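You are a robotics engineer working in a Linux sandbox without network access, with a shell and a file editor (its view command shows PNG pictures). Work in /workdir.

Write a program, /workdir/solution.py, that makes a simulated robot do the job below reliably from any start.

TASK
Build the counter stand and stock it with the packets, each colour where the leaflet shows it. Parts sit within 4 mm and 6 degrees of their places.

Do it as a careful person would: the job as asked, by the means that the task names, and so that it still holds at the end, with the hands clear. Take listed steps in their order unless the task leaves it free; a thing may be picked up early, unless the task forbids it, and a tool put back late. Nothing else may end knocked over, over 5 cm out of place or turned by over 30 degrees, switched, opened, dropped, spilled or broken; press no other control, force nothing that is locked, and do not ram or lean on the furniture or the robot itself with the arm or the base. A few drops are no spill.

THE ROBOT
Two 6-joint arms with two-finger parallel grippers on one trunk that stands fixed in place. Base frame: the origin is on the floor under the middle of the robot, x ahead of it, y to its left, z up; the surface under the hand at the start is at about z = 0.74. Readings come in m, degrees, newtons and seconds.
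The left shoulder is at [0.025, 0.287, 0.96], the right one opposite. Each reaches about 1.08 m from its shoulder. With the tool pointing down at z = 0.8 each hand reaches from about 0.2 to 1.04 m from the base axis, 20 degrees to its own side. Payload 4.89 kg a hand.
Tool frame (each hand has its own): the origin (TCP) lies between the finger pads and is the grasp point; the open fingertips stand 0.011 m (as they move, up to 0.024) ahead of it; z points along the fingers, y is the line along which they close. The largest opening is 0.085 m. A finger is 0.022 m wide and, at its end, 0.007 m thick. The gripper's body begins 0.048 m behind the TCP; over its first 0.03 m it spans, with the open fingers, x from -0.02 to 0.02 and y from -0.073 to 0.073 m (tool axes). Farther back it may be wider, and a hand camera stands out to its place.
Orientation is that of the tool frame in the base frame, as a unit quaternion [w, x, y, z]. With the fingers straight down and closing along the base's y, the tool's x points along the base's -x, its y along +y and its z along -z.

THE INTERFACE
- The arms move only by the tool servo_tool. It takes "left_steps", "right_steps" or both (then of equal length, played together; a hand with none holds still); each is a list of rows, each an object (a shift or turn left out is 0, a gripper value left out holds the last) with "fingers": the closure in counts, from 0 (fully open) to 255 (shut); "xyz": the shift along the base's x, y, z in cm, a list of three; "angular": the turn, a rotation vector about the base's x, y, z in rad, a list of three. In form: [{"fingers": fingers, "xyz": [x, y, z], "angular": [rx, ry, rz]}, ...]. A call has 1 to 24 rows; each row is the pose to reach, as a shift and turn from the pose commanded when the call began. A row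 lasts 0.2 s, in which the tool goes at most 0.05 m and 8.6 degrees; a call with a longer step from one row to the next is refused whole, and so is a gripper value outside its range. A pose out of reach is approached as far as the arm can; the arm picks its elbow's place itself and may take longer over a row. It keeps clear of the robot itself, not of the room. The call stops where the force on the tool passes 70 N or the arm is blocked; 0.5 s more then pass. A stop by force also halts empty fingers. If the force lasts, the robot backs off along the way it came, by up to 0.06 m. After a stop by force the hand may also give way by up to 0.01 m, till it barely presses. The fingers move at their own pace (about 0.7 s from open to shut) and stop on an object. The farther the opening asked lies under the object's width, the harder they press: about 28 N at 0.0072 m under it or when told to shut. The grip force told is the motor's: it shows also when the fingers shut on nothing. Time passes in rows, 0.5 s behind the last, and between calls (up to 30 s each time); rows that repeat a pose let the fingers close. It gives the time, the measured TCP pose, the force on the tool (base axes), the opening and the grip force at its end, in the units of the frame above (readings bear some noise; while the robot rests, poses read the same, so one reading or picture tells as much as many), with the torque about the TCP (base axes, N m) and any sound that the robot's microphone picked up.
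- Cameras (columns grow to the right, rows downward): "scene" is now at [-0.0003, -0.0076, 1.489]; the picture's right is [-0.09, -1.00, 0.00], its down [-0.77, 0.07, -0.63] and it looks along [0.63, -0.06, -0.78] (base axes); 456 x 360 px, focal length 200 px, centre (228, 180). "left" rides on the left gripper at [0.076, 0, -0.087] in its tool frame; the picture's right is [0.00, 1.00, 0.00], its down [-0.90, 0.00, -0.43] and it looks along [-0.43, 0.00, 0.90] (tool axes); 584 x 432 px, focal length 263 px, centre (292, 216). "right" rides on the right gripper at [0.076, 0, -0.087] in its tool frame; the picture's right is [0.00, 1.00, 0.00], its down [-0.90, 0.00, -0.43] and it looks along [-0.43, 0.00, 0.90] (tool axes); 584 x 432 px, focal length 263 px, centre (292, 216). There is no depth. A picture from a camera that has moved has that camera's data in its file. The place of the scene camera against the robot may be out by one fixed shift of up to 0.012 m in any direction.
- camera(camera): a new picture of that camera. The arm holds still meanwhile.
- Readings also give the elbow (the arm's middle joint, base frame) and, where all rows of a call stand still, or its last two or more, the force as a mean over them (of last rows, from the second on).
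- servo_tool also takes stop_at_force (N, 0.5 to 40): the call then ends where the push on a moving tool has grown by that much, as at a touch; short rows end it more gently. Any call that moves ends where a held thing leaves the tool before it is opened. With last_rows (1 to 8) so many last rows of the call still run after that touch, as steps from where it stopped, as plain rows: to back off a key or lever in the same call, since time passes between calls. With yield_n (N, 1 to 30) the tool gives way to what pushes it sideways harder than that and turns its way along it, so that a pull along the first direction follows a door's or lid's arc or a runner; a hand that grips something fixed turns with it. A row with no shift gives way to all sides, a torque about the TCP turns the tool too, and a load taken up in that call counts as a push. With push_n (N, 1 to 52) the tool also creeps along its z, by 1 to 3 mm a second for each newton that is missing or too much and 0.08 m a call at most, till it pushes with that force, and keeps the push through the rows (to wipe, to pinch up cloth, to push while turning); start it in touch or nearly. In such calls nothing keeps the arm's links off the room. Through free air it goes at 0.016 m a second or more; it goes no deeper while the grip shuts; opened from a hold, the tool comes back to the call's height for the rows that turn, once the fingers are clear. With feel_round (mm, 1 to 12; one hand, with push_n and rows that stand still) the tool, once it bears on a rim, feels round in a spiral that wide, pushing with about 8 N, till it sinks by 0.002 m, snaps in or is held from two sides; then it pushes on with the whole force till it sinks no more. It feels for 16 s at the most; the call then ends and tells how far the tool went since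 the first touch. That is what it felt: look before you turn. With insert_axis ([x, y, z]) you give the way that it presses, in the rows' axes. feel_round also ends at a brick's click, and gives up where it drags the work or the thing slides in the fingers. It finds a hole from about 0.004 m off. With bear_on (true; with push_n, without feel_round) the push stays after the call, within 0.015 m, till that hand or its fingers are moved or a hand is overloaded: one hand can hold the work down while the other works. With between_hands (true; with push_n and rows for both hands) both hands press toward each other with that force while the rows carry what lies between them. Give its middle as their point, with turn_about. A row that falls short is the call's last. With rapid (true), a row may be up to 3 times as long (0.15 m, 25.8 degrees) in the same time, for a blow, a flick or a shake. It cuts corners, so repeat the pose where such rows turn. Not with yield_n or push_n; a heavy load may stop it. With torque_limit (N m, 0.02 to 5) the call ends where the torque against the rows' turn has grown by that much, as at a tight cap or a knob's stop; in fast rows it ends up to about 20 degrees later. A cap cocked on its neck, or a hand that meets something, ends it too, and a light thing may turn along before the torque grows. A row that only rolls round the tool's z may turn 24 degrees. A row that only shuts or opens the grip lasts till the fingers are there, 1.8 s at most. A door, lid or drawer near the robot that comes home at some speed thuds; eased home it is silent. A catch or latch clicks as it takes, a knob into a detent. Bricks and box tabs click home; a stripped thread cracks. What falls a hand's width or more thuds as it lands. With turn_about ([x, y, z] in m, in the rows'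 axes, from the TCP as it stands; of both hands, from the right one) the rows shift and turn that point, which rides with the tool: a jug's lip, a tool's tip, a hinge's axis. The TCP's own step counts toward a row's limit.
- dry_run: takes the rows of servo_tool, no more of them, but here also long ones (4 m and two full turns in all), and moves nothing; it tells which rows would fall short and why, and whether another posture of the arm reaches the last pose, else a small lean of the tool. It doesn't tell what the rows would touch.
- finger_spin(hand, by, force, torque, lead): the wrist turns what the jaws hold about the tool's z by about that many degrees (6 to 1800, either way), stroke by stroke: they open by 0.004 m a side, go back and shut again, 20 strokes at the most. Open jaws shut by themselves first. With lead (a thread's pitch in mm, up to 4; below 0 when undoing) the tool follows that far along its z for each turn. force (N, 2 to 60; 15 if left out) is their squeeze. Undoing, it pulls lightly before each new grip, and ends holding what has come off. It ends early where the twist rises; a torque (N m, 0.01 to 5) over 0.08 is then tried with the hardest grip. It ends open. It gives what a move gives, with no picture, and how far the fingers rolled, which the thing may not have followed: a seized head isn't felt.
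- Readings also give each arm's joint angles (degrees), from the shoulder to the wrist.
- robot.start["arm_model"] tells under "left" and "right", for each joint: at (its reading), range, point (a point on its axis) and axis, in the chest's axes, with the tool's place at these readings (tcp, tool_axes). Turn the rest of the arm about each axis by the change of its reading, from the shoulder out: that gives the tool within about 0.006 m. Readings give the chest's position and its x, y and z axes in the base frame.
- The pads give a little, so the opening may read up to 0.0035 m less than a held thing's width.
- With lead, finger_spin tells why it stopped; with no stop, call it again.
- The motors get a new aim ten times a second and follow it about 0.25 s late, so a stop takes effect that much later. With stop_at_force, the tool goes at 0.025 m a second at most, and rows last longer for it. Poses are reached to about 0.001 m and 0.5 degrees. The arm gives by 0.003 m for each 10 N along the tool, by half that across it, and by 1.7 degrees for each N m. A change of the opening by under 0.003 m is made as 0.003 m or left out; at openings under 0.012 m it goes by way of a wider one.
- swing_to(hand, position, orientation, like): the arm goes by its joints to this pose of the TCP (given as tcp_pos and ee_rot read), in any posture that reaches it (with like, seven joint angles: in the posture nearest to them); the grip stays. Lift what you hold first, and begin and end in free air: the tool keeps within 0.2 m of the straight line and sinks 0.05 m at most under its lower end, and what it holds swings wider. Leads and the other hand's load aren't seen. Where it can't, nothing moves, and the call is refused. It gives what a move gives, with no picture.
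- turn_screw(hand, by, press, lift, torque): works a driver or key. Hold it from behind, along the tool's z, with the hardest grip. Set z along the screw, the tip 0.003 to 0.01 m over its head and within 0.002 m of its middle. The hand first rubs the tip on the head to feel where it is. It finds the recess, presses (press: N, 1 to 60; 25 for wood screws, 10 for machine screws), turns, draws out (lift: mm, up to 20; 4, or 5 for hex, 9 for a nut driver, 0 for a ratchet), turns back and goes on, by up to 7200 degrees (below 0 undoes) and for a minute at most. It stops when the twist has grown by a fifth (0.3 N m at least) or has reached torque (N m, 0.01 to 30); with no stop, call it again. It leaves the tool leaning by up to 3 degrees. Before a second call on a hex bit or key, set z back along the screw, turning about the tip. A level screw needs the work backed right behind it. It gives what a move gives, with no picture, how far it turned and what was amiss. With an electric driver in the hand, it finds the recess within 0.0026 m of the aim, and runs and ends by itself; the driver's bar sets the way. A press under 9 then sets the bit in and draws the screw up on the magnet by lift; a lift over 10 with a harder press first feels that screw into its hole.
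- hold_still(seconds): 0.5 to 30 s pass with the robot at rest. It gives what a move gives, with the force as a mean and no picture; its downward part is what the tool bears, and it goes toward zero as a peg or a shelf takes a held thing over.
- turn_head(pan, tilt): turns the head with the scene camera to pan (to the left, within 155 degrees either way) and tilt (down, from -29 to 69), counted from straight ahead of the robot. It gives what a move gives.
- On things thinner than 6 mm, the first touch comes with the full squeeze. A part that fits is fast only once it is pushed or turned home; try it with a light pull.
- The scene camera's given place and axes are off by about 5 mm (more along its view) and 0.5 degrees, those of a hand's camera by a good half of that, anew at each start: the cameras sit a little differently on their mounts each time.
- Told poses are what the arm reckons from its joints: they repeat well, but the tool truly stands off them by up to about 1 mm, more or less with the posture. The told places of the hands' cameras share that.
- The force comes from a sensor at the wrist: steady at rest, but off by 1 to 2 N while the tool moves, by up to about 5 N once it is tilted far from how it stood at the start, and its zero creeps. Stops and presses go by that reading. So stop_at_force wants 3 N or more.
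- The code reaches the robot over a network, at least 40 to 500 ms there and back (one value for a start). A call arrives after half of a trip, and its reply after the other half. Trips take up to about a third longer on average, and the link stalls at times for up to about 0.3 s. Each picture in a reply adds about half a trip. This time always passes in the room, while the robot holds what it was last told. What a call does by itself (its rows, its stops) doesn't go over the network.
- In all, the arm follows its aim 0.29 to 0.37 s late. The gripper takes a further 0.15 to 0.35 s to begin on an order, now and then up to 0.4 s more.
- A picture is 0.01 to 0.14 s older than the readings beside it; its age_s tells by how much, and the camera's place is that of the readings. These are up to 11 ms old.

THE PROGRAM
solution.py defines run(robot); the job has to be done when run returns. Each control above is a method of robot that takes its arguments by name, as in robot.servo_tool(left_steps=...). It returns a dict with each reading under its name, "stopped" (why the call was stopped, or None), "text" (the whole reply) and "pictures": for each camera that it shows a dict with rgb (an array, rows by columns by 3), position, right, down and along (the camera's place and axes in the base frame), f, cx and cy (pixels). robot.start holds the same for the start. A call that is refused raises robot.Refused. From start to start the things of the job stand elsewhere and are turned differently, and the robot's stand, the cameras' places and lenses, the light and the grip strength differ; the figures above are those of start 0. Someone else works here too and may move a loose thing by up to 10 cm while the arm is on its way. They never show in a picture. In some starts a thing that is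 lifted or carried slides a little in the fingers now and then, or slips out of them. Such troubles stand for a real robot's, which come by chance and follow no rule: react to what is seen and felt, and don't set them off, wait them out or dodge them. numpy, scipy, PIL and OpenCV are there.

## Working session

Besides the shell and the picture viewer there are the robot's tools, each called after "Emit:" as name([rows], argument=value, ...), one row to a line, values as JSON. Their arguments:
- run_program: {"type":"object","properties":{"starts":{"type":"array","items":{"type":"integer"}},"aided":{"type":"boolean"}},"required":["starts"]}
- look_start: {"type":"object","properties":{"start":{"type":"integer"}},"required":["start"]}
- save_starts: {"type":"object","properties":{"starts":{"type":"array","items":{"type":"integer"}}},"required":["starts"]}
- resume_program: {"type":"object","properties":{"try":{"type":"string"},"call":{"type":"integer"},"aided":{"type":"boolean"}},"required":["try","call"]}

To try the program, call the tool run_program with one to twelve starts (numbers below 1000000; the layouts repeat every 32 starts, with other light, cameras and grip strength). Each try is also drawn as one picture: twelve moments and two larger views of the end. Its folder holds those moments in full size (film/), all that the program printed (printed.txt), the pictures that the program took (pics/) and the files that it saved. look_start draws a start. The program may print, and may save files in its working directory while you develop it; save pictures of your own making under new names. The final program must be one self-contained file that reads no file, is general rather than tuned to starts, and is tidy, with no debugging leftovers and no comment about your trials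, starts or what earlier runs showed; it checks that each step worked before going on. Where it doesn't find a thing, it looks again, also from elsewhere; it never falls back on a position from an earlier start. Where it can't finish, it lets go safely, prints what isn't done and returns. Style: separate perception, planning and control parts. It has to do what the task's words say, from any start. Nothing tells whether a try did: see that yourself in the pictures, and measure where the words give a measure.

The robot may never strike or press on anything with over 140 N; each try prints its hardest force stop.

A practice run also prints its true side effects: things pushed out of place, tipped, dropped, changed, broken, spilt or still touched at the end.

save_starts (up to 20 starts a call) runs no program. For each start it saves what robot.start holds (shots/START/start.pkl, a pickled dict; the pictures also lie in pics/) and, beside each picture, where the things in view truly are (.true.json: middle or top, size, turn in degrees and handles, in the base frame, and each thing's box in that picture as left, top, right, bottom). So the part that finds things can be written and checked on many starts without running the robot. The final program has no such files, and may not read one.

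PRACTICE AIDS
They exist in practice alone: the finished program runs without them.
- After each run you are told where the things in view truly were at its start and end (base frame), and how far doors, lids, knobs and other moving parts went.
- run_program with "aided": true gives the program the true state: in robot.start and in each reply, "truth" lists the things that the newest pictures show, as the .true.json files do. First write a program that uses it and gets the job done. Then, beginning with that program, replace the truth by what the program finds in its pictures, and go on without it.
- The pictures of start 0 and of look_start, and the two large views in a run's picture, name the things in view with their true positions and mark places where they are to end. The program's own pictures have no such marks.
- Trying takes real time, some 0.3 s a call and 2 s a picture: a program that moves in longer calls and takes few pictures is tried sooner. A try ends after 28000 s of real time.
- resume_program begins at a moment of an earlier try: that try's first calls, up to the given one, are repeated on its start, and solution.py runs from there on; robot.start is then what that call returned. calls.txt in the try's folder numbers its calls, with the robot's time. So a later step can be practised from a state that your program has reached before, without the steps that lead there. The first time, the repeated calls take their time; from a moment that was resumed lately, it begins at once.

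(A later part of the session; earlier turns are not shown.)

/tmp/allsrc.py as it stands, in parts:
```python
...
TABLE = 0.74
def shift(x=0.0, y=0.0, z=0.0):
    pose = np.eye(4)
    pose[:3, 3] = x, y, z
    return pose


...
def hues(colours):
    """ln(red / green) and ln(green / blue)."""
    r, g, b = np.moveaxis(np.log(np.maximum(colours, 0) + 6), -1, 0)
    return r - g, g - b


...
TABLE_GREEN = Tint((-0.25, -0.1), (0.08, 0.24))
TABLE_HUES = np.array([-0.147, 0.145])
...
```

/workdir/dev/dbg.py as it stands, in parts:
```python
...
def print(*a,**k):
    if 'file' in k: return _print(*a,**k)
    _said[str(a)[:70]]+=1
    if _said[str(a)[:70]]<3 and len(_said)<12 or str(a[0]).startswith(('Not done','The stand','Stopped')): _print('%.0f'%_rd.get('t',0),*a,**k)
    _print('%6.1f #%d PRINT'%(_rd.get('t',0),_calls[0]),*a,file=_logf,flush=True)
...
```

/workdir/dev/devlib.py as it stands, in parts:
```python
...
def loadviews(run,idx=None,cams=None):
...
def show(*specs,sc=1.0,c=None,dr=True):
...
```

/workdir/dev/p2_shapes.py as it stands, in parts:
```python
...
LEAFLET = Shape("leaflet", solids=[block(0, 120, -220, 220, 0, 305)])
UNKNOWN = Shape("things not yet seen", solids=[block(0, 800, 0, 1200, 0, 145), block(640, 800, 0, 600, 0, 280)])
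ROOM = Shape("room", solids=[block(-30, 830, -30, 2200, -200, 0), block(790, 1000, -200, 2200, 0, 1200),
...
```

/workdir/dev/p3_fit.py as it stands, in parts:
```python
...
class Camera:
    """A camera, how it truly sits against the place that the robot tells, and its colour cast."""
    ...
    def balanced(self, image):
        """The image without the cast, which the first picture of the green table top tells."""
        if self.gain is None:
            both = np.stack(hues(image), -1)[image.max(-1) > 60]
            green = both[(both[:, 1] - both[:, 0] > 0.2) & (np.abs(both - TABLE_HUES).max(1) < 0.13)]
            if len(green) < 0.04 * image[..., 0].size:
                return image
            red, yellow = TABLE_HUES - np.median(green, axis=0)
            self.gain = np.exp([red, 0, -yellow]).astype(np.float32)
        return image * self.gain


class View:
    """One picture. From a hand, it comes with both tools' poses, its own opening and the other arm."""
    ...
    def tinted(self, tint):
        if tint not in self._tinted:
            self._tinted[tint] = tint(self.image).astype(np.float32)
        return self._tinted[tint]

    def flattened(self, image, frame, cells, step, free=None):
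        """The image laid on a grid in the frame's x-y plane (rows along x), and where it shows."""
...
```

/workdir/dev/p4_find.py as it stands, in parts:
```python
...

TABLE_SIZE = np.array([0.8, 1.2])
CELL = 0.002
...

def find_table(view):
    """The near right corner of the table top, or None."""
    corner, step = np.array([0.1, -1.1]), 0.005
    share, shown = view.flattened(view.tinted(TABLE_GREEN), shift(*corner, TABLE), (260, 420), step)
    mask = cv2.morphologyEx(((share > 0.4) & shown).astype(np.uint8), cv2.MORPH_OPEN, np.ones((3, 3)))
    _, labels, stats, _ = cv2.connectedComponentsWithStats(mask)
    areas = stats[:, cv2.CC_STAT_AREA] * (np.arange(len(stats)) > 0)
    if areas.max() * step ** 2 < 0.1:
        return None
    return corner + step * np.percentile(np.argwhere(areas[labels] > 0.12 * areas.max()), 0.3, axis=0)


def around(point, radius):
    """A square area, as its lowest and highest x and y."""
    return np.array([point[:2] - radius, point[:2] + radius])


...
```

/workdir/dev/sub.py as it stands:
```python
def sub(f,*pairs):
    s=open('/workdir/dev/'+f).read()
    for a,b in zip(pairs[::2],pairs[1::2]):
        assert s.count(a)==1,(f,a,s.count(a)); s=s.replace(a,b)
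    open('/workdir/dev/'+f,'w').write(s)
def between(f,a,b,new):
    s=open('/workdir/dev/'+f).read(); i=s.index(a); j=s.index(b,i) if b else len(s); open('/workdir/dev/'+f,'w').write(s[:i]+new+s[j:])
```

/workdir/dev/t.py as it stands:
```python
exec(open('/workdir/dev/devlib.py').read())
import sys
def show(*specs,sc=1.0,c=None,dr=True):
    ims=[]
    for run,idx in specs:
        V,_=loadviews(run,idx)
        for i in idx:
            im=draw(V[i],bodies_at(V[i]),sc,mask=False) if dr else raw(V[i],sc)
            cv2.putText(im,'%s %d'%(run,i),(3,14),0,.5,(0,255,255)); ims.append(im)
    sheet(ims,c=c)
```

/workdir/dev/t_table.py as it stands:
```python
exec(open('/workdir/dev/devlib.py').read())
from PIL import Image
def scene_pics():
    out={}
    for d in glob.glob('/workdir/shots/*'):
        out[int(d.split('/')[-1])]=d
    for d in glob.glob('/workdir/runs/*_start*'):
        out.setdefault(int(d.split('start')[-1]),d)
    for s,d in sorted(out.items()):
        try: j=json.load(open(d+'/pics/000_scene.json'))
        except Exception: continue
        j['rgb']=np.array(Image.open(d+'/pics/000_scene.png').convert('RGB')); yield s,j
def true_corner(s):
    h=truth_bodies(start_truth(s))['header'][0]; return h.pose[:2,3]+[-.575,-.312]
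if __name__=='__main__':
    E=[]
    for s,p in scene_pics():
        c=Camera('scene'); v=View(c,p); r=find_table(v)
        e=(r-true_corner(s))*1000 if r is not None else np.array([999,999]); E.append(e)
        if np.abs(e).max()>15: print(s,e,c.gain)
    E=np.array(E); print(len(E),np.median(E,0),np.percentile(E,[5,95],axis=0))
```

```bash
cd /workdir/dev; cp -r /workdir/dev/p*.py /tmp/ ; mkdir -p bak22; cp p*.py bak22/; cat > /tmp/s.py <<'E'
exec(open('/workdir/dev/sub.py').read())
sub('p3_fit.py','''        """The image without the cast, which the first picture of the green table top tells."""
        if self.gain is None:
            both = np.stack(hues(image), -1)[image.max(-1) > 60]
            green = both[(both[:, 1] - both[:, 0] > 0.2) & (np.abs(both - TABLE_HUES).max(1) < 0.13)]
            if len(green) < 0.04 * image[..., 0].size:
                return image
            red, yellow = TABLE_HUES - np.median(green, axis=0)
''','''        """The image without the cast, which the first picture of the table top, the greenest wide area, tells."""
        if self.gain is None:
            both = np.stack(hues(cv2.blur(image, (7, 7))), -1)
            greenness = (both[..., 1] - both[..., 0]) * (np.abs(both - TABLE_HUES).max(-1) < 0.14) * (image[..., 1] > 60)
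            level = np.percentile(greenness, 97)
            if level < 0.16:
                return image
            red, yellow = TABLE_HUES - np.median(both[greenness > level - 0.07], axis=0)
''')
between('p4_find.py','def find_table','def around','''def find_table(view):
    """The near right corner of the table top, or None: its outline has green inside and none outside."""
    origin, step, band = np.array([0.0, -1.2]), 0.005, 10
    share, shown = view.flattened(view.tinted(TABLE_GREEN), shift(*origin, TABLE), (280, 460), step)
    inside = np.pad(np.zeros(np.round(TABLE_SIZE / step).astype(int) - 2 * band, np.float32), band, constant_values=1)
    scores = cv2.matchTemplate(share * shown, np.pad(inside, band, constant_values=-1), cv2.TM_CCORR) / inside.sum()
    cell = np.array(np.unravel_index(scores.argmax(), scores.shape))
    return origin + step * (cell + band) if scores.max() > 0.35 else None


''')
E
python3 /tmp/s.py; sed -n 10,24p p4_find.py
cat > /tmp/t2.py <<'E'
exec(open('/workdir/dev/t_table.py').read().split("if __name__")[0])
def ft(view,band=10):
    origin, step = np.array([0.0, -1.2]), 0.005
    share, shown = view.flattened(view.tinted(TABLE_GREEN), shift(*origin, TABLE), (280, 460), step)
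    inside = np.pad(np.zeros((TABLE_SIZE / step).round().astype(int) - 2 * band, np.float32), band, constant_values=1)
    outline = np.pad(inside, band, constant_values=-1)
    scores = cv2.matchTemplate(share * shown, outline, cv2.TM_CCORR) / inside.sum()
    i=np.array(np.unravel_index(scores.argmax(), scores.shape))
    s2=scores.copy(); s2[max(i[0]-10,0):i[0]+11,max(i[1]-10,0):i[1]+11]=-1
    return origin + step * (band + i), scores.max(), s2.max()
E=[]
for s,p in scene_pics():
    c=Camera('scene'); v=View(c,p); r,a,b=ft(v)
    e=(r-true_corner(s))*1000; E.append([*e,a,b,a-b])
    if np.abs(e-[0,22]).max()>22 or a-b<.1 or a<.48: print(s,e,round(a,2),round(b,2),c.gain)
E=np.array(E); print(len(E),np.percentile(E,[0,5,50,95,100],axis=0))
E
python3 /tmp/t2.py; sed -i '/^R=/,/^    if r\[0\]/d' /tmp/t.py; python3 /tmp/t.py
```

```text
def find_table(view):
    """The near right corner of the table top, or None: its outline has green inside and none outside."""
    origin, step, band = np.array([0.0, -1.2]), 0.005, 10
    share, shown = view.flattened(view.tinted(TABLE_GREEN), shift(*origin, TABLE), (280, 460), step)
    inside = np.pad(np.zeros(np.round(TABLE_SIZE / step).astype(int) - 2 * band, np.float32), band, constant_values=1)
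    scores = cv2.matchTemplate(share * shown, np.pad(inside, band, constant_values=-1), cv2.TM_CCORR) / inside.sum()
    cell = np.array(np.unravel_index(scores.argmax(), scores.shape))
    return origin + step * (cell + band) if scores.max() > 0.35 else None


def around(point, radius):
    """A square area, as its lowest and highest x and y."""
    return np.array([point[:2] - radius, point[:2] + radius])
104 [ 5. -3.] 0.65 0.38 [1.   1.   1.01]
211 [-5. -8.] 0.65 0.46 [1.06 1.   0.97]
218 [35. 25.] 0.54 0.4 [0.97 1.   1.05]
109 [[-15.    -8.     0.49   0.31   0.1 ]
 [-10.     4.     0.53   0.33   0.14]
 [  0.    22.     0.59   0.38   0.21]
 [ 15.    40.     0.67   0.44   0.29]
 [ 35.    42.     0.71   0.46   0.31]]
/workdir/runs/014_start67/v000_left.pkl [np.float64(0.005442783355712882), np.float64(0.013407211303710947)] [0.99 1.   1.03]
/workdir/runs/014_start68/v000_left.pkl [np.float64(0.003060028076171867), np.float64(0.012697200775146494)] [1.03 1.   0.98]
/workdir/runs/014_start69/v000_left.pkl [np.float64(0.0035304279327392496), np.float64(0.015817623138427744)] [0.97 1.   1.05]
/workdir/runs/018_start75/v000_left.pkl [np.float64(0.009362861633300773), np.float64(0.01645467758178712)] [1.   1.   1.02]
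/workdir/runs/020_start75/v000_left.pkl [np.float64(0.009411499023437492), np.float64(0.016566734313964854)] [1.   1.   1.02]
/workdir/runs/021_start100/v000_left.pkl [np.float64(0.00297658157348632), np.float64(0.01232574462890626)] [0.99 1.   0.99]
/workdir/runs/021_start75/v000_left.pkl [np.float64(0.009367153167724601), np.float64(0.01645467758178712)] [1.   1.   1.02]
/workdir/runs/021_start96/v000_left.pkl [np.float64(0.004752323150634757), np.float64(0.012932758331298838)] [1.01 1.   1.01]
/workdir/runs/022_start104/v000_left.pkl [np.float64(0.012465164184570304), np.float64(-0.008446235656738271)] [1.04 1.   1.01]
79 [[-0.002, -0.008], [0.0, -0.006], [0.005, 0.004], [0.01, 0.014], [0.012, 0.017]]
```

```bash
cd /workdir/dev; cat > /tmp/t3.py <<'E'
exec(open('/workdir/dev/t_table.py').read().split("if __name__")[0])
for run in ('021:82','021:96','021:100','022:101','022:102','020:75'):
    V,_=loadviews(run,range(0,12)); s=int(run.split(':')[1]); cn=true_corner(s)
    tot=0;cnt=0
    for v in V.values():
        sh,shown=v.flattened(v.tinted(TABLE_GREEN),shift(*(cn-.1),TABLE),(500,720),.002); tot=tot+sh*shown; cnt=cnt+shown
    m=tot/np.maximum(cnt,1); m[cnt==0]=np.nan
    px=np.nanmean(m[:,150:600],1); py=np.nanmean(m[70:200],0)
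    def cross(p):
        k=np.where(p>0.5*np.nanpercentile(p,80))[0]; return k[0]*2-100,k[-1]*2-100
    print(run,cross(px),cross(py))
E
python3 /tmp/t3.py 2>/dev/null
```

```text
021:82 (np.int64(8), np.int64(802)) (np.int64(-4), np.int64(1228))
021:96 (np.int64(6), np.int64(798)) (np.int64(-4), np.int64(1230))
021:100 (np.int64(8), np.int64(800)) (np.int64(-2), np.int64(1230))
022:101 (np.int64(10), np.int64(802)) (np.int64(-8), np.int64(1228))
022:102 (np.int64(6), np.int64(798)) (np.int64(-10), np.int64(1230))
020:75 (np.int64(10), np.int64(794)) (np.int64(-2), np.int64(1228))
```

```bash
cd /workdir/dev; sed -i 's/TABLE_SIZE = np.array(\[0.8, 1.2\])/TABLE_SIZE = np.array([0.8, 1.23])/' p4_find.py; sed -i 's/block(0, 800, 0, 1200, 0, 145)/block(0, 800, 0, 1230, 0, 145)/' p2_shapes.py; sed -i 's/e-\[0,22\]/e/' /tmp/t2.py; python3 /tmp/t2.py; grep -n "PRINT\|DROP\|!!\|SEEK\|UNCOVER\|RELAY" /workdir/runs/022_start102/log.txt | cut -c1-200 | head -50
```

```text
218 [35.  0.] 0.65 0.37 [0.97 1.   1.05]
109 [[-15.   -18.     0.49   0.3    0.18]
 [-10.   -16.8    0.55   0.33   0.21]
 [  0.    -3.     0.64   0.37   0.27]
 [ 15.    12.     0.72   0.41   0.34]
 [ 35.    17.     0.75   0.42   0.35]]
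205: 212.6 #94 DROP post
464: 471.6 #235   !! set_in Setback('it missed its seat')
465: 471.6 #235   !! fill Setback('it missed its seat')
466: 471.6 #235 PRINT right post: it missed its seat
577: 560.7 #297   !! set_in Setback('it missed its seat')
578: 560.7 #297   !! fill Setback('it missed its seat')
579: 560.7 #297 PRINT right post: it missed its seat
599: 573.6 #302   !! line_up Setback('no clear way for the left hand')
600: 573.6 #302   !! fill Setback('no clear way for the left hand')
601: 573.6 #302 PRINT right post: no clear way for the left hand
690: 649.6 #336   !! park Setback('the post slipped out of the left hand')
691: 649.6 #336   !! line_up Setback('the post slipped out of the left hand')
692: 649.6 #336   !! fill Setback('the post slipped out of the left hand')
693: 649.6 #336 PRINT right post: the post slipped out of the left hand
698: 651.0 #337 SEEK post
767: 741.9 #377   !! take Setback('the post slipped out of the right hand')
768: 741.9 #377   !! fetch Setback('the post slipped out of the right hand')
769: 741.9 #377   !! fill Setback('the post slipped out of the right hand')
770: 741.9 #377 PRINT right post: the post slipped out of the right hand
775: 743.3 #378 SEEK post
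889: 874.5 #438 SEEK post
1021:1014.2 #505 PRINT Stopped: enough.
1022:1014.2 #505 PRINT Not done: packets
```

```bash
cd /workdir/dev; sed -n '205,214p;385,466p' /workdir/runs/022_start102/log.txt | cut -c1-230; cat tr.py | head -30
```

```text
 212.6 #94 DROP post
 214.4 #95   L 1 f 75  (889.9 239.8 887.8 yaw -90.0 lean 29.9) d [0.08 0.16 0.02] F [-0.9 -1.3  1.3] w 60.5 g 0.0
 216.7 #96 WITHDRAW left
 220.6 #97   L 14 f 0  (876.5 187.9 948.8 yaw 1.4 lean 23.6) d [ 0.27 -0.03 -0.2 ] F [-0.6 -1.   1.5] w 85.2 g 0.1
 224.1 #98   L 13 f 0  (864.8 144.9 999.8 yaw 74.9 lean 17.8) d [-0.17 -0.17  0.07] F [ 0.1 -0.8 -0.1] w 85.2 g 0.0
 224.1 #99    view 34 left
 228.1 #100   L 13 f 0  (794.1 237.6 999.5 yaw -0.1 lean 18.2) d [ 0.05  0.1  -0.23] F [-0.5 -2.1  1. ] w 85.2 g 0.0
 228.1 #101    view 35 left
 232.1 #102   L 13 f 0  (864.8 329.9 1000.5 yaw -74.9 lean 17.9) d [-0.17 -0.03  0.77] F [-0.1 -1.4  1.2] w 85.2 g 0.1
 232.1 #103    view 36 left
 401.1 #184    wide [64, 65] 0.0s post left (94.6 0.5 53.1 yaw -89.9 lean 72.6) by [ 0.54  8.73 -0.09 10.55 -0.13 -0.  ] seen 105 m 0.89
 401.1 #184    fit [64, 65] 0.3s
 401.1 #184        post left (95.9 0.7 49.5 yaw -89.8 lean 74.2) by [ 0.19  3.82 -0.08  1.61 -0.16  0.  ] seen 107 m 0.88
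 401.1 #184        base  (753.8 -165.1 740.1 yaw 0.1 lean 0.2) by [-0.19 -3.34 -0.23  0.04  0.05  0.18] seen 491 m 0.71
 401.1 #184        side  (22.8 -116.9 2.0 yaw -0.3 lean 0.6) by [-0.39 -0.03  0.15  0.91 -0.09  0.05] seen 123 m 0.89
 401.1 #184        side  (23.1 117.2 1.8 yaw 0.1 lean 0.4) by [ 0.    0.    0.   -0.01 -0.    0.  ] seen 22 m 0.05
 401.1 #184        shelf  (-16.7 0.9 48.3 yaw -0.1 lean 0.0) by [-0.28 -0.87 -0.68  0.11  0.04 -0.14] seen 356 m 0.81
 401.1 #184        shelf  (61.0 0.5 83.4 yaw 0.0 lean 0.1) by [ 0.3  -0.06 -0.19  0.03  0.23  0.24] seen 570 m 0.83
 404.1 #185   L 4 f None  (862.0 -231.1 898.7 yaw -59.3 lean 73.3) d [-0.8   0.01  2.27] F [-3.2 -2.8 14. ] w 11.6 g 23.1
 404.1 #186    view 66 left
 404.1 #187    view 67 right
 404.1 #187    wide [66, 67] 0.0s post left (95.6 0.5 50.5 yaw -89.8 lean 74.1) by [ 0.53 -1.01  0.02 -0.06 -0.2  -0.  ] seen 103 m 0.79
 404.1 #187    fit [66, 67] 0.3s
 404.1 #187        post left (95.7 0.8 49.8 yaw -89.7 lean 74.4) by [ 0.3   0.64  0.09  0.29 -0.24  0.  ] seen 102 m 0.81
 404.1 #187        base  (754.7 -164.3 741.6 yaw 0.1 lean 0.1) by [ 0.86  0.74  1.48  0.08 -0.01  0.02] seen 494 m 0.72
 404.1 #187        side  (22.7 -116.9 1.9 yaw -0.3 lean 1.0) by [-0.08 -0.03 -0.05  1.2   0.   -0.  ] seen 100 m 0.91
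 404.1 #187        side  (23.1 117.2 1.8 yaw 0.1 lean 0.4) by [ 0.  0.  0. -0.  0.  0.] seen 27 m 0.15
 404.1 #187        shelf  (61.4 0.6 83.5 yaw 0.1 lean 0.4) by [ 0.34  0.06  0.08  0.01 -0.3   0.03] seen 375 m 0.69
 406.7 #188   L 2 f None  (862.9 -229.8 899.4 yaw -59.2 lean 73.8) d [-0.53 -0.1   1.77] F [-2.8 -3.4 15. ] w 11.6 g 23.3
 406.7 #189    view 68 left
 406.7 #190    view 69 right
 406.7 #190    wide [68, 69] 0.0s post left (95.7 0.5 49.6 yaw -89.8 lean 75.2) by [ 0.46  0.18 -0.    0.75 -0.2   0.  ] seen 102 m 0.79
 406.7 #190    fit [68, 69] 0.3s
 406.7 #190        post left (95.8 0.7 49.4 yaw -89.7 lean 75.5) by [ 0.23  0.26 -0.02  0.39 -0.18 -0.  ] seen 102 m 0.78
 406.7 #190        base  (757.2 -163.6 743.2 yaw -0.0 lean 0.1) by [ 2.53  0.68  1.59  0.18 -0.04 -0.16] seen 493 m 0.74
 406.7 #190        side  (23.1 117.2 1.8 yaw 0.1 lean 0.4) by [-0.02 -0.    0.    0.   -0.   -0.  ] seen 48 m 0.06
 406.7 #190        shelf  (61.6 0.5 83.5 yaw 0.0 lean 0.8) by [ 0.19 -0.12 -0.02  0.08 -0.42 -0.03] seen 369 m 0.73
 409.1 #191   L 2 f None  (864.9 -227.5 898.9 yaw -59.0 lean 74.5) d [0.01 0.75 0.25] F [-5.  -2.2 13.8] w 11.6 g 23.3
 409.1 #192    view 70 left
 409.1 #193    view 71 right
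 409.1 #193    wide [70, 71] 0.0s post left (95.5 0.4 50.7 yaw -89.9 lean 74.2) by [ 0.38 -1.29 -0.01 -1.39 -0.19 -0.  ] seen 101 m 0.81
 409.1 #193    fit [70, 71] 0.2s
 409.1 #193        post left (95.6 0.6 50.0 yaw -89.7 lean 74.5) by [ 0.24  0.65  0.01  0.38 -0.18 -0.  ] seen 101 m 0.79
 409.1 #193        base  (760.0 -163.2 742.9 yaw -0.1 lean 0.2) by [ 2.76  0.44 -0.3   0.09  0.01 -0.05] seen 499 m 0.74
 409.1 #193        side  (23.1 117.2 1.8 yaw 0.1 lean 0.4) by [ 0.  0. -0. -0.  0.  0.] seen 50 m 0.08
 409.1 #193        shelf  (61.6 0.6 83.5 yaw 0.1 lean 1.2) by [-0.01  0.15  0.06  0.03 -0.39  0.04] seen 353 m 0.79
 411.5 #194   L 2 f None  (868.2 -229.6 900.0 yaw -60.3 lean 74.3) d [-0.05 -0.49  1.34] F [-4.2 -5.1 15.1] w 11.6 g 24.0
 411.5 #194 SET_IN  
 412.4 #195   L 23 f None {'stop_at_force': 4} (868.5 -228.7 899.8 yaw -60.3 lean 74.3) d [ 0.25  0.41 41.14] F [-2.5 -2.9 12.4] M [1.45, 0.99, 0.54] w 11.6 g 24.0 stopped in row 1 (left hand): the force on the tool changed by as 
 413.8 #196   L 2 f None  (867.6 -229.6 901.6 yaw -60.2 lean 74.6) d [ 0.25 -0.49 -1.2 ] F [ 0.4 -3.4 15.2] w 11.6 g 24.1
 414.6 #197   L 13 f None {'stop_at_force': 4} (867.8 -229.6 900.1 yaw -60.3 lean 74.4) d [ 0.45 -0.49 17.44] F [-1.8 -2.7 10.1] M [1.2, 0.74, 0.46] w 11.6 g 24.0 stopped in row 1 (left hand): the force on the tool changed by as m
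 416.0 #198   L 2 f None  (868.4 -230.5 902.2 yaw -60.0 lean 74.5) d [ 0.15 -0.49 -0.9 ] F [ 0.3 -3.4  5. ] w 11.6 g 23.8
 417.0 #199   L 13 f None {'stop_at_force': 4} (868.3 -230.5 902.2 yaw -60.0 lean 74.4) d [ 0.05 -0.49 19.54] F [-0.1 -3.3  4.8] M [0.68, 0.38, 0.36] w 11.6 g 23.9 stopped in row 2 (left hand): the force on the tool changed by as 
 418.4 #200   L 2 f None  (868.5 -228.0 905.6 yaw -60.0 lean 74.8) d [0.25 0.21 0.4 ] F [-1.4 -3.9  5.4] w 11.6 g 23.8
 420.0 #201   L 13 f None {'stop_at_force': 4} (868.4 -228.2 903.2 yaw -59.9 lean 74.6) d [ 0.15  0.01 18.54] F [-1.7 -3.8  7.4] M [0.87, 0.46, 0.55] w 11.6 g 23.8 stopped in row 5 (left hand): the force on the tool changed by as 
 421.4 #202   L 2 f None  (868.9 -229.0 905.3 yaw -59.6 lean 74.4) d [-0.25  0.11 -0.9 ] F [-0.8 -3.6  5.3] w 11.6 g 24.1
 423.1 #203   L 13 f None {'stop_at_force': 4} (869.1 -229.0 902.0 yaw -59.8 lean 74.3) d [-0.05  0.11 17.34] F [-0.3 -3.7  5.3] M [0.73, 0.42, 0.39] w 11.6 g 23.6 stopped in row 5 (left hand): the force on the tool changed by as 
 424.4 #204   L 2 f None  (867.5 -230.0 904.7 yaw -59.6 lean 74.4) d [ 0.15  0.01 -0.3 ] F [-1.  -3.6  5. ] w 11.6 g 24.2
 426.2 #205   L 13 f None {'stop_at_force': 4} (867.1 -230.1 900.6 yaw -59.5 lean 73.8) d [-0.25 -0.09 17.94] F [-2.7 -3.1  8.9] M [1.08, 0.92, 0.61] w 11.6 g 24.0 stopped in row 5 (left hand): the force on the tool changed by as 
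 427.6 #206   L 2 f None  (867.5 -227.6 903.3 yaw -59.9 lean 74.6) d [ 0.15  0.61 -0.3 ] F [-0.3 -3.1  4.4] w 11.6 g 23.5
 428.6 #207   L 13 f None {'stop_at_force': 4} (867.2 -228.1 904.5 yaw -60.0 lean 75.0) d [-0.15  0.11 21.84] F [-1.3 -4.1  7.4] M [0.94, 0.47, 0.55] w 11.6 g 23.5 stopped in row 1 (left hand): the force on the tool changed by as 
 430.0 #208   L 2 f None  (868.8 -229.7 906.5 yaw -60.0 lean 74.2) d [-0.35  0.31 -1.  ] F [-0.5 -3.8  5.6] w 11.6 g 23.8
 431.9 #209   L 13 f None {'stop_at_force': 4} (868.7 -229.8 902.1 yaw -60.1 lean 74.0) d [-0.45  0.21 17.44] F [-0.5 -4.1  5.5] M [0.75, 0.43, 0.44] w 11.6 g 24.3 stopped in row 6 (left hand): the force on the tool changed by as 
 433.2 #210   L 2 f None  (869.3 -228.3 904.7 yaw -59.8 lean 74.5) d [ 0.15 -0.09 -0.4 ] F [-0.8 -4.1  5.8] w 11.6 g 23.5
 434.8 #211   L 13 f None {'stop_at_force': 4} (868.9 -228.6 902.3 yaw -59.8 lean 74.3) d [-0.25 -0.39 19.64] F [-3.9 -3.8  9.5] M [1.19, 0.9, 0.77] w 11.6 g 23.6 stopped in row 4 (left hand): the force on the tool changed by as m
 436.2 #212   L 2 f None  (867.1 -229.0 906.3 yaw -59.8 lean 74.5) d [0.65 0.11 1.  ] F [-0.7 -4.1  4.9] w 11.6 g 23.5
 437.9 #213   L 13 f None {'stop_at_force': 4} (866.9 -228.9 903.6 yaw -59.8 lean 74.4) d [ 0.45  0.21 18.94] F [-0.7 -3.3  5.7] M [0.69, 0.41, 0.4] w 11.6 g 23.7 stopped in row 5 (left hand): the force on the tool changed by as m
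 439.3 #214   L 2 f None  (868.6 -230.7 905.7 yaw -59.8 lean 74.4) d [ 0.35  0.21 -0.9 ] F [-0.8 -3.5  5.8] w 11.6 g 23.9
 440.9 #215   L 13 f None {'stop_at_force': 4} (868.0 -231.0 903.6 yaw -59.8 lean 74.3) d [-0.25 -0.09 18.94] F [-1.5 -3.8  7.3] M [0.86, 0.48, 0.51] w 11.6 g 23.8 stopped in row 4 (left hand): the force on the tool changed by as 
 442.3 #216   L 2 f None  (869.1 -227.1 906.5 yaw -59.8 lean 74.5) d [ 0.85  0.21 -0.1 ] F [-1.3 -3.9  5.5] w 11.6 g 23.7
 443.9 #217   L 13 f None {'stop_at_force': 4} (868.7 -227.2 903.5 yaw -59.8 lean 74.3) d [ 0.45  0.11 18.84] F [-1.2 -4.4  7.4] M [0.9, 0.49, 0.52] w 11.6 g 23.9 stopped in row 5 (left hand): the force on the tool changed by as m
 445.3 #218   L 2 f None  (870.1 -229.3 905.8 yaw -59.8 lean 74.5) d [ 0.05 -0.19 -0.7 ] F [-0.9 -3.2  5.2] w 11.6 g 24.0
 447.1 #219   L 13 f None {'stop_at_force': 4} (869.8 -229.5 902.9 yaw -59.9 lean 74.3) d [-0.25 -0.39 18.24] F [-0.8 -3.8  5.8] M [0.75, 0.44, 0.44] w 11.6 g 24.4 stopped in row 5 (left hand): the force on the tool changed by as 
 448.4 #220   L 2 f None  (867.0 -229.9 905.3 yaw -60.1 lean 74.8) d [ 0.55  0.11 -0.6 ] F [-0.8 -3.8  5. ] w 11.6 g 23.8
 450.1 #221   L 13 f None {'stop_at_force': 4} (866.0 -230.2 903.6 yaw -60.2 lean 74.7) d [-0.45 -0.19 18.94] F [-1.1 -3.4  5.9] M [0.78, 0.41, 0.44] w 11.6 g 23.4 stopped in row 5 (left hand): the force on the tool changed by as 
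 451.5 #222   L 2 f None  (867.9 -227.2 905.9 yaw -60.0 lean 74.4) d [ 1.45  1.01 -0.7 ] F [-0.8 -4.   5.6] w 11.6 g 24.1
 453.3 #223   L 13 f None {'stop_at_force': 4} (867.2 -228.1 902.8 yaw -59.8 lean 74.2) d [ 0.75  0.11 18.14] F [-0.5 -3.7  6. ] M [0.81, 0.46, 0.43] w 11.6 g 24.0 stopped in row 5 (left hand): the force on the tool changed by as 
 454.6 #224   L 2 f None  (867.9 -230.0 904.7 yaw -59.8 lean 74.4) d [ 0.55  0.91 -1.1 ] F [-1.5 -3.7  5.5] w 11.6 g 23.9
 456.3 #225   L 13 f None {'stop_at_force': 4} (867.8 -229.5 902.9 yaw -59.9 lean 74.3) d [ 0.45  1.41 18.24] F [-1.  -4.   5.2] M [0.75, 0.4, 0.5] w 11.6 g 24.4 stopped in row 4 (left hand): the force on the tool changed by as mu
 457.6 #226   L 2 f None  (866.8 -228.4 905.8 yaw -59.6 lean 74.7) d [-0.55 -1.09 -0.1 ] F [-0.6 -4.1  5.9] w 11.6 g 23.5
 459.4 #227   L 13 f None {'stop_at_force': 4} (866.9 -228.7 903.0 yaw -59.6 lean 74.4) d [-0.45 -1.39 18.34] F [-4.3 -4.5  9.5] M [1.18, 0.89, 0.85] w 11.6 g 24.4 stopped in row 5 (left hand): the force on the tool changed by as 
 460.7 #228   L 2 f None  (869.6 -230.5 905.9 yaw -60.0 lean 74.6) d [ 0.45  0.41 -0.1 ] F [-1.4 -3.8  5.6] w 11.6 g 24.0
 462.5 #229   L 13 f None {'stop_at_force': 4} (869.4 -230.8 902.1 yaw -59.7 lean 74.2) d [ 0.25  0.11 17.44] F [-4.  -3.6 10.8] M [1.33, 1.05, 0.79] w 11.6 g 23.5 stopped in row 5 (left hand): the force on the tool changed by as 
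 463.9 #230   L 2 f None  (869.9 -227.0 905.4 yaw -60.2 lean 74.6) d [0.75 0.31 0.3 ] F [-0.8 -3.8  5.5] w 11.6 g 24.0
 465.7 #231   L 13 f None {'stop_at_force': 4} (869.1 -227.1 901.9 yaw -59.9 lean 74.2) d [-0.05  0.21 19.24] F [-4.1 -4.2 10.1] M [1.22, 0.96, 0.84] w 11.6 g 23.8 stopped in row 5 (left hand): the force on the tool changed by as 
 467.0 #232   L 2 f None  (870.4 -229.9 904.0 yaw -59.9 lean 74.6) d [ 0.35  0.11 -0.9 ] F [-1.1 -3.2  5.4] w 11.6 g 24.0
 468.6 #233   L 13 f None {'stop_at_force': 4} (870.0 -229.8 902.9 yaw -59.8 lean 74.3) d [-0.05  0.21 20.24] F [-0.8 -3.   5.9] M [0.78, 0.45, 0.45] w 11.6 g 23.3 stopped in row 4 (left hand): the force on the tool changed by as 
 470.0 #234   L 2 f None  (870.3 -227.9 906.0 yaw -59.9 lean 74.6) d [0.25 0.31 0.1 ] F [-0.7 -3.9  4.7] w 11.6 g 23.8
 471.6 #235   L 13 f None {'stop_at_force': 4} (870.3 -227.7 902.3 yaw -59.8 lean 74.3) d [ 0.25  0.51 17.64] F [-1.  -3.7  4.8] M [0.73, 0.39, 0.5] w 11.6 g 23.3 stopped in row 4 (left hand): the force on the tool changed by as m
 471.6 #235   !! set_in Setback('it missed its seat')
 471.6 #235   !! fill Setback('it missed its seat')
 471.6 #235 PRINT right post: it missed its seat
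# tr.py run:start word first last : truth of things whose name has the word, printed when it changes
import pickle,glob,sys,os
run,word,a,b=sys.argv[1],sys.argv[2],int(sys.argv[3]),int(sys.argv[4])
d='/workdir/runs/%s_start%s'%tuple(run.split(':')); seen=set()
for f in sorted(glob.glob(d+'/v[0-9][0-9][0-9]_*.pkl')):
    i=int(os.path.basename(f)[1:4])
    if a<=i<=b:
        q=pickle.load(open(f,'rb')); T=q['truth']; T=T['things'] if isinstance(T,dict) else T
        for t in T or ():
            k=(t['name'],tuple(round(c/.002) for c in t['centre']))
            if any(w in t['name'] for w in word.split(',')) and k not in seen:
                seen.add(k); print(i,'%.0f'%q['t'],t['name'],t['centre'],t.get('yaw'),t.get('size'),t.get('foot_top_z'))
```

```bash
cd /workdir/dev; sed -n '345,384p' /workdir/runs/022_start102/log.txt | cut -c1-210;  sed -n '467,490p' /workdir/runs/022_start102/log.txt | cut -c1-210; python3 -c "
exec(open('/workdir/dev/devlib.py').read())
show(('022:102',[34,35,58,59,60,61,63,65,71]),sc=.75,c=3)"
```

```text
 366.0 #165   L 11 f 0  (834.8 276.7 966.8 yaw 0.0 lean 20.8) d [-0.01 -0.09  0.08] F [ 0.1 -2.2  0.6] w 85.2 g 0.0
 366.0 #166    view 58 left
 370.7 #167   L 16 f 0  (892.3 334.6 967.0 yaw -90.2 lean 20.9) d [-0.31  0.    0.28] F [-0.8 -1.3  1.5] w 85.2 g 0.0
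 370.7 #168    view 59 left
 370.7 #168    wide [58, 59] 0.0s post  (892.7 277.3 744.0 yaw 0.0 lean 0.2) by [ 0.05 -0.15  0.28 -0.02 -0.2   0.  ] seen 158 m 0.92
 370.7 #168    fit [58, 59] 0.0s
 370.7 #168        post  (892.5 277.3 743.7 yaw 0.0 lean 0.0) by [ 0.06 -0.04  0.   -0.   -0.02  0.  ] seen 158 m 0.93
 370.7 #168 TAKE 
 373.6 #169   L 5 f 147  (892.8 297.6 917.5 yaw -89.6 lean 45.0) d [ 0.38  0.3  -0.24] F [-0.7 -1.3  3.9] w 36.0 g 0.0
 373.6 #170    view 60 left
 373.6 #170    fit [60] 0.0s
 373.6 #170        post  (892.4 277.9 743.7 yaw 0.0 lean 0.1) by [-0.11  0.63  0.01  0.01 -0.04 -0.  ] seen 79 m 0.84
 375.4 #171   L 2 f None  (892.3 297.6 917.6 yaw -90.3 lean 45.0) d [ 0.13 -0.33 -0.15] F [-0.3 -1.2  3.7] w 36.0 g 0.1
 379.3 #172   L 15 f None {'stop_at_force': 5} (892.2 297.6 852.6 yaw -90.0 lean 45.1) d [-0.04 -0.33 -0.1 ] F [ 0.4 -1.7  3.4] M [0.5, 0.06, 0.04] w 36.0 g 0.0
 381.0 #173   L 1 f 255  (892.2 297.6 852.7 yaw -90.0 lean 45.1) d [-0.04 -0.33  0.  ] F [ 0.5 -1.7  3.6] w 12.0 g 23.4
 383.2 #174   L 6 f None  (892.2 297.6 892.4 yaw -90.0 lean 45.1) d [-0.04 -0.33 -0.3 ] F [-1.  -1.4  2.4] w 12.0 g 23.9
 383.2 #174 LINE_UP  
 383.2 #175    view 61 left
 383.2 #175    wide [61] 0.0s post left (65.7 0.0 88.9 yaw -90.0 lean 47.8) by [ 0.    3.68 -0.35  2.83 -0.01 -0.  ] seen 67 m 0.91
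 383.2 #175    fit [61] 0.1s
 383.2 #175        post left (66.9 -0.0 87.4 yaw -90.0 lean 49.2) by [-0.03  1.81  0.13  1.33  0.03 -0.  ] seen 67 m 0.88
 383.2 #175        base  (754.3 -164.9 741.8 yaw -0.3 lean 0.2) by [-0.14 -0.73  1.   -0.13 -0.09 -0.25] seen 272 m 0.76
 383.2 #175        shelf  (61.6 0.6 83.3 yaw -0.1 lean 0.3) by [-0.06  0.01  0.02  0.    0.    0.03] seen 29 m 0.55
 383.2 #175 WITHDRAW left
 385.3 #176   L 3 f None  (892.4 297.6 903.0 yaw -90.0 lean 45.1) d [ 0.17 -0.2   0.42] F [-0.4 -1.3  2.3] w 12.0 g 23.9
 390.5 #177   L 21 f None  (862.4 -230.2 920.3 yaw -60.1 lean 49.4) d [-0.21  0.35  0.06] F [-0.5 -3.   4.2] w 11.6 g 23.8
 391.8 #178   L 2 f None  (862.6 -229.9 920.2 yaw -60.1 lean 49.4) d [-0.01  0.65 -0.04] F [-0.2 -3.1  4.2] w 11.6 g 24.1
 396.3 #179   R 17 f 0  (873.5 -379.0 939.7 yaw 89.6 lean 47.7) d [-0.12  0.58 -0.18] F [ 2.1  0.  -2.2] w 85.2 g 0.1
 396.3 #180    view 62 left
 396.3 #181    view 63 right
 396.3 #181    wide [62, 63] 1.3s post left (87.5 1.4 65.7 yaw -88.3 lean 59.4) by [ 1.41 29.98 -1.42 10.23 -0.81 -1.22] seen 109 m 0.70
 396.3 #181    fit [62, 63] 0.3s
 396.3 #181        post left (90.4 1.6 60.8 yaw -88.2 lean 62.0) by [ 0.09  5.7   0.01  2.63 -0.18  0.  ] seen 108 m 0.67
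 396.3 #181        base  (754.0 -161.7 740.3 yaw -0.1 lean 0.2) by [-0.3   3.21 -1.49  0.05 -0.08  0.17] seen 544 m 0.73
 396.3 #181        side  (23.1 117.2 1.8 yaw 0.1 lean 0.4) by [0. 0. 0. 0. 0. 0.] seen 33 m 0.00
 396.3 #181        shelf  (-16.5 1.8 48.9 yaw 0.1 lean 0.2) by [ 0.38  1.65  0.64 -0.11  0.07  0.13] seen 436 m 0.84
 396.3 #181        shelf  (60.7 0.6 83.6 yaw -0.2 lean 0.3) by [-0.88  0.02  0.37 -0.01 -0.03 -0.13] seen 646 m 0.24
 401.1 #182   L 7 f None  (867.9 -237.0 899.5 yaw -58.6 lean 62.1) d [-0.33 -0.37  0.01] F [-1.  -2.7  5.2] w 11.6 g 23.4
 401.1 #183    view 64 left
 401.1 #184    view 65 right
 471.6 #235 RECOVER
 471.6 #235 PARK right
 476.0 #236   R 17 f None  (439.8 -519.8 1040.0 yaw -0.3 lean 0.1) d [-0.2  0.2  0. ] F [ 0.5  0.2 -0.7] w 85.2 g 0.0
 476.0 #236 WITHDRAW left
 477.9 #237   L 5 f None  (870.5 -228.1 933.2 yaw -60.1 lean 74.7) d [ 0.2 -0.4  0.9] F [-0.8 -3.9  6. ] w 11.6 g 23.5
 477.9 #237 FILL right post
 477.9 #237 LINE_UP  
 477.9 #238    view 72 left
 477.9 #238    wide [72] 0.7s post left (78.7 -1.1 72.4 yaw -91.8 lean 51.2) by [-1.07 24.55  2.12  6.22  0.99  1.38] seen 62 m 0.69
 477.9 #238    fit [72] 0.1s
 477.9 #238        post left (80.1 -1.1 70.7 yaw -91.8 lean 52.5) by [ 0.06  2.12  0.01  1.33 -0.05 -0.  ] seen 63 m 0.68
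 477.9 #238        base  (761.7 -162.4 742.1 yaw 0.6 lean 0.3) by [ 1.72  0.75 -0.74  0.02  0.13  0.65] seen 0 m 0.00
 477.9 #238        side  (22.9 -116.7 1.8 yaw -0.2 lean 1.4) by [ 0.01  0.04 -0.05 -0.28  0.01  0.01] seen 23 m 0.39
 477.9 #238        shelf  (61.6 0.6 83.6 yaw 0.1 lean 1.1) by [ 0.04 -0.04  0.06 -0.02  0.18  0.08] seen 102 m 0.43
 477.9 #238 WITHDRAW left
 481.7 #239   L 8 f None  (878.0 -241.2 918.4 yaw -61.8 lean 52.7) d [-0.06 -0.46 -0.23] F [-0.8 -2.9  4.4] w 11.6 g 24.0
 483.1 #240   L 2 f None  (878.1 -241.2 918.4 yaw -61.5 lean 52.5) d [ 0.04 -0.46 -0.23] F [-0.7 -3.3  4.6] w 11.6 g 23.5
 486.5 #241   R 11 f 0  (741.1 -327.7 998.3 yaw 30.1 lean 37.7) d [ 0.03  0.3  -0.54] F [ 1.2 -0.5  0.1] w 85.2 g 0.0
 486.5 #242    view 73 left
 486.5 #243    view 74 right
 486.5 #243    wide [73, 74] 0.0s post left (94.3 0.5 52.2 yaw -89.8 lean 73.2) by [ 0.49 23.38 -0.03 20.7  -0.29 -0.  ] seen 127 m 0.78
 486.5 #243    fit [73, 74] 0.4s
 486.5 #243        post left (95.0 0.5 49.3 yaw -89.8 lean 74.3) by [ 0.03  2.91  0.16  1.06 -0.01 -0.  ] seen 121 m 0.85
 486.5 #243        base  (767.5 -165.8 740.5 yaw -0.4 lean 0.4) by [ 5.77 -3.4  -1.65 -0.24  0.24 -0.95] seen 381 m 0.83
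```

View /workdir/dev/a.png

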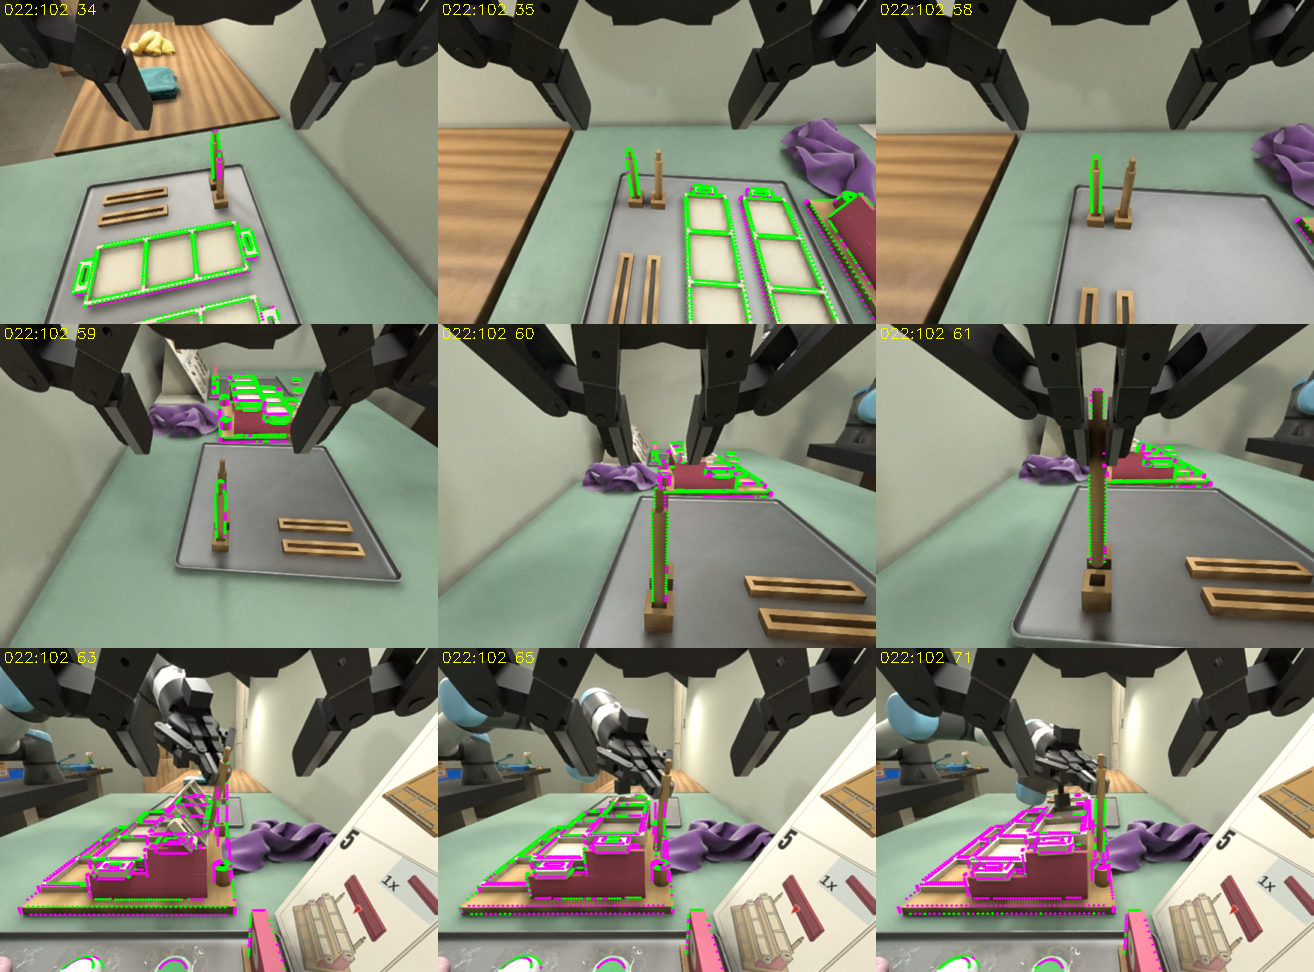

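```bash
cd /workdir/dev; python3 -c "
exec(open('/workdir/dev/devlib.py').read())
show(('022:102',[62,63]),sc=1.15,c=2,dr=False)"; python3 tr.py 022:102 shelf,post,base 60 66; python3 slides.py 022 | tail -20; cat slides.py
```

```text
60 374 stand base [0.755, -0.165, 0.761] -90.0 [0.266, 0.27, 0.042] [0.74, 0.782]
60 374 pocket shelf [0.816, -0.164, 0.831] -90.0 [0.254, 0.074, 0.015] [0.824, 0.839]
60 374 sign post [0.893, 0.278, 0.81] -94.0 [0.012, 0.012, 0.133] [0.744, 0.877]
60 374 pocket shelf [0.738, -0.164, 0.796] -90.0 [0.254, 0.074, 0.015] [0.789, 0.804]
60 374 sign post [0.89, 0.238, 0.81] -114.0 [0.012, 0.012, 0.133] [0.744, 0.877]
61 383 sign post [0.893, 0.278, 0.85] -94.0 [0.012, 0.012, 0.133] [0.783, 0.916]
62 396 pocket shelf [0.827, -0.158, 0.845] -90.0 [0.254, 0.074, 0.015] [0.81, 0.879]
62 396 sign post [0.867, -0.236, 0.884] -73.0 [0.012, 0.012, 0.133] [0.821, 0.947]
62 396 pocket shelf [0.738, -0.161, 0.797] -90.0 [0.254, 0.074, 0.015] [0.789, 0.804]
64 401 sign post [0.876, -0.25, 0.866] -71.0 [0.012, 0.012, 0.133] [0.799, 0.932]
66 404 sign post [0.873, -0.249, 0.868] -71.0 [0.012, 0.012, 0.133] [0.801, 0.934]
66 404 pocket shelf [0.739, -0.164, 0.797] -90.0 [0.254, 0.074, 0.015] [0.789, 0.804]
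22_start101 |6|6|12D|4|74|12|12|14
22_start102 |75|6|12D|4|4|12(4,3°)(30,10°)(9,11°)(25,6°)(23,21°)(21,2°)(9,7°)(41,34°)|12SLIP|12SLIP|12(3,2°)|12|14
22_start103 |6|6|12D|4|74|12(3,2°)
22_start104 
import sys,glob,re
import numpy as np
for d in sorted(sum((glob.glob('/workdir/runs/%s_*'%r) for r in sys.argv[1:]),[])):
    try: L=open(d+'/log.txt').read().split('\n')
    except: continue
    o=[]
    for l in L:
        m=re.search(r' ([LR]) 1 f (255|99) .*lean ([\d.]+)\).* w ([\d.]+) g ([\d.]+)',l)
        if m: o.append('|%.0f'%float(m[4]))
        m=re.search(r'wide.* (left|right) \(.* by \[([^\]]*)\] seen (\d+) m ([\d.]+)',l)
        if m:
            v=np.array(m[2].split(),float); a,b=np.linalg.norm(v[:3]),np.linalg.norm(v[3:])
            if a>3 or b>3: o.append('(%.0f,%.0f°)'%(a,b))
        if 'DROP' in l: o.append('D')
        if 'PRINT' in l and 'slipped' in l: o.append('SLIP')
    print(d[-11:],''.join(o))
```

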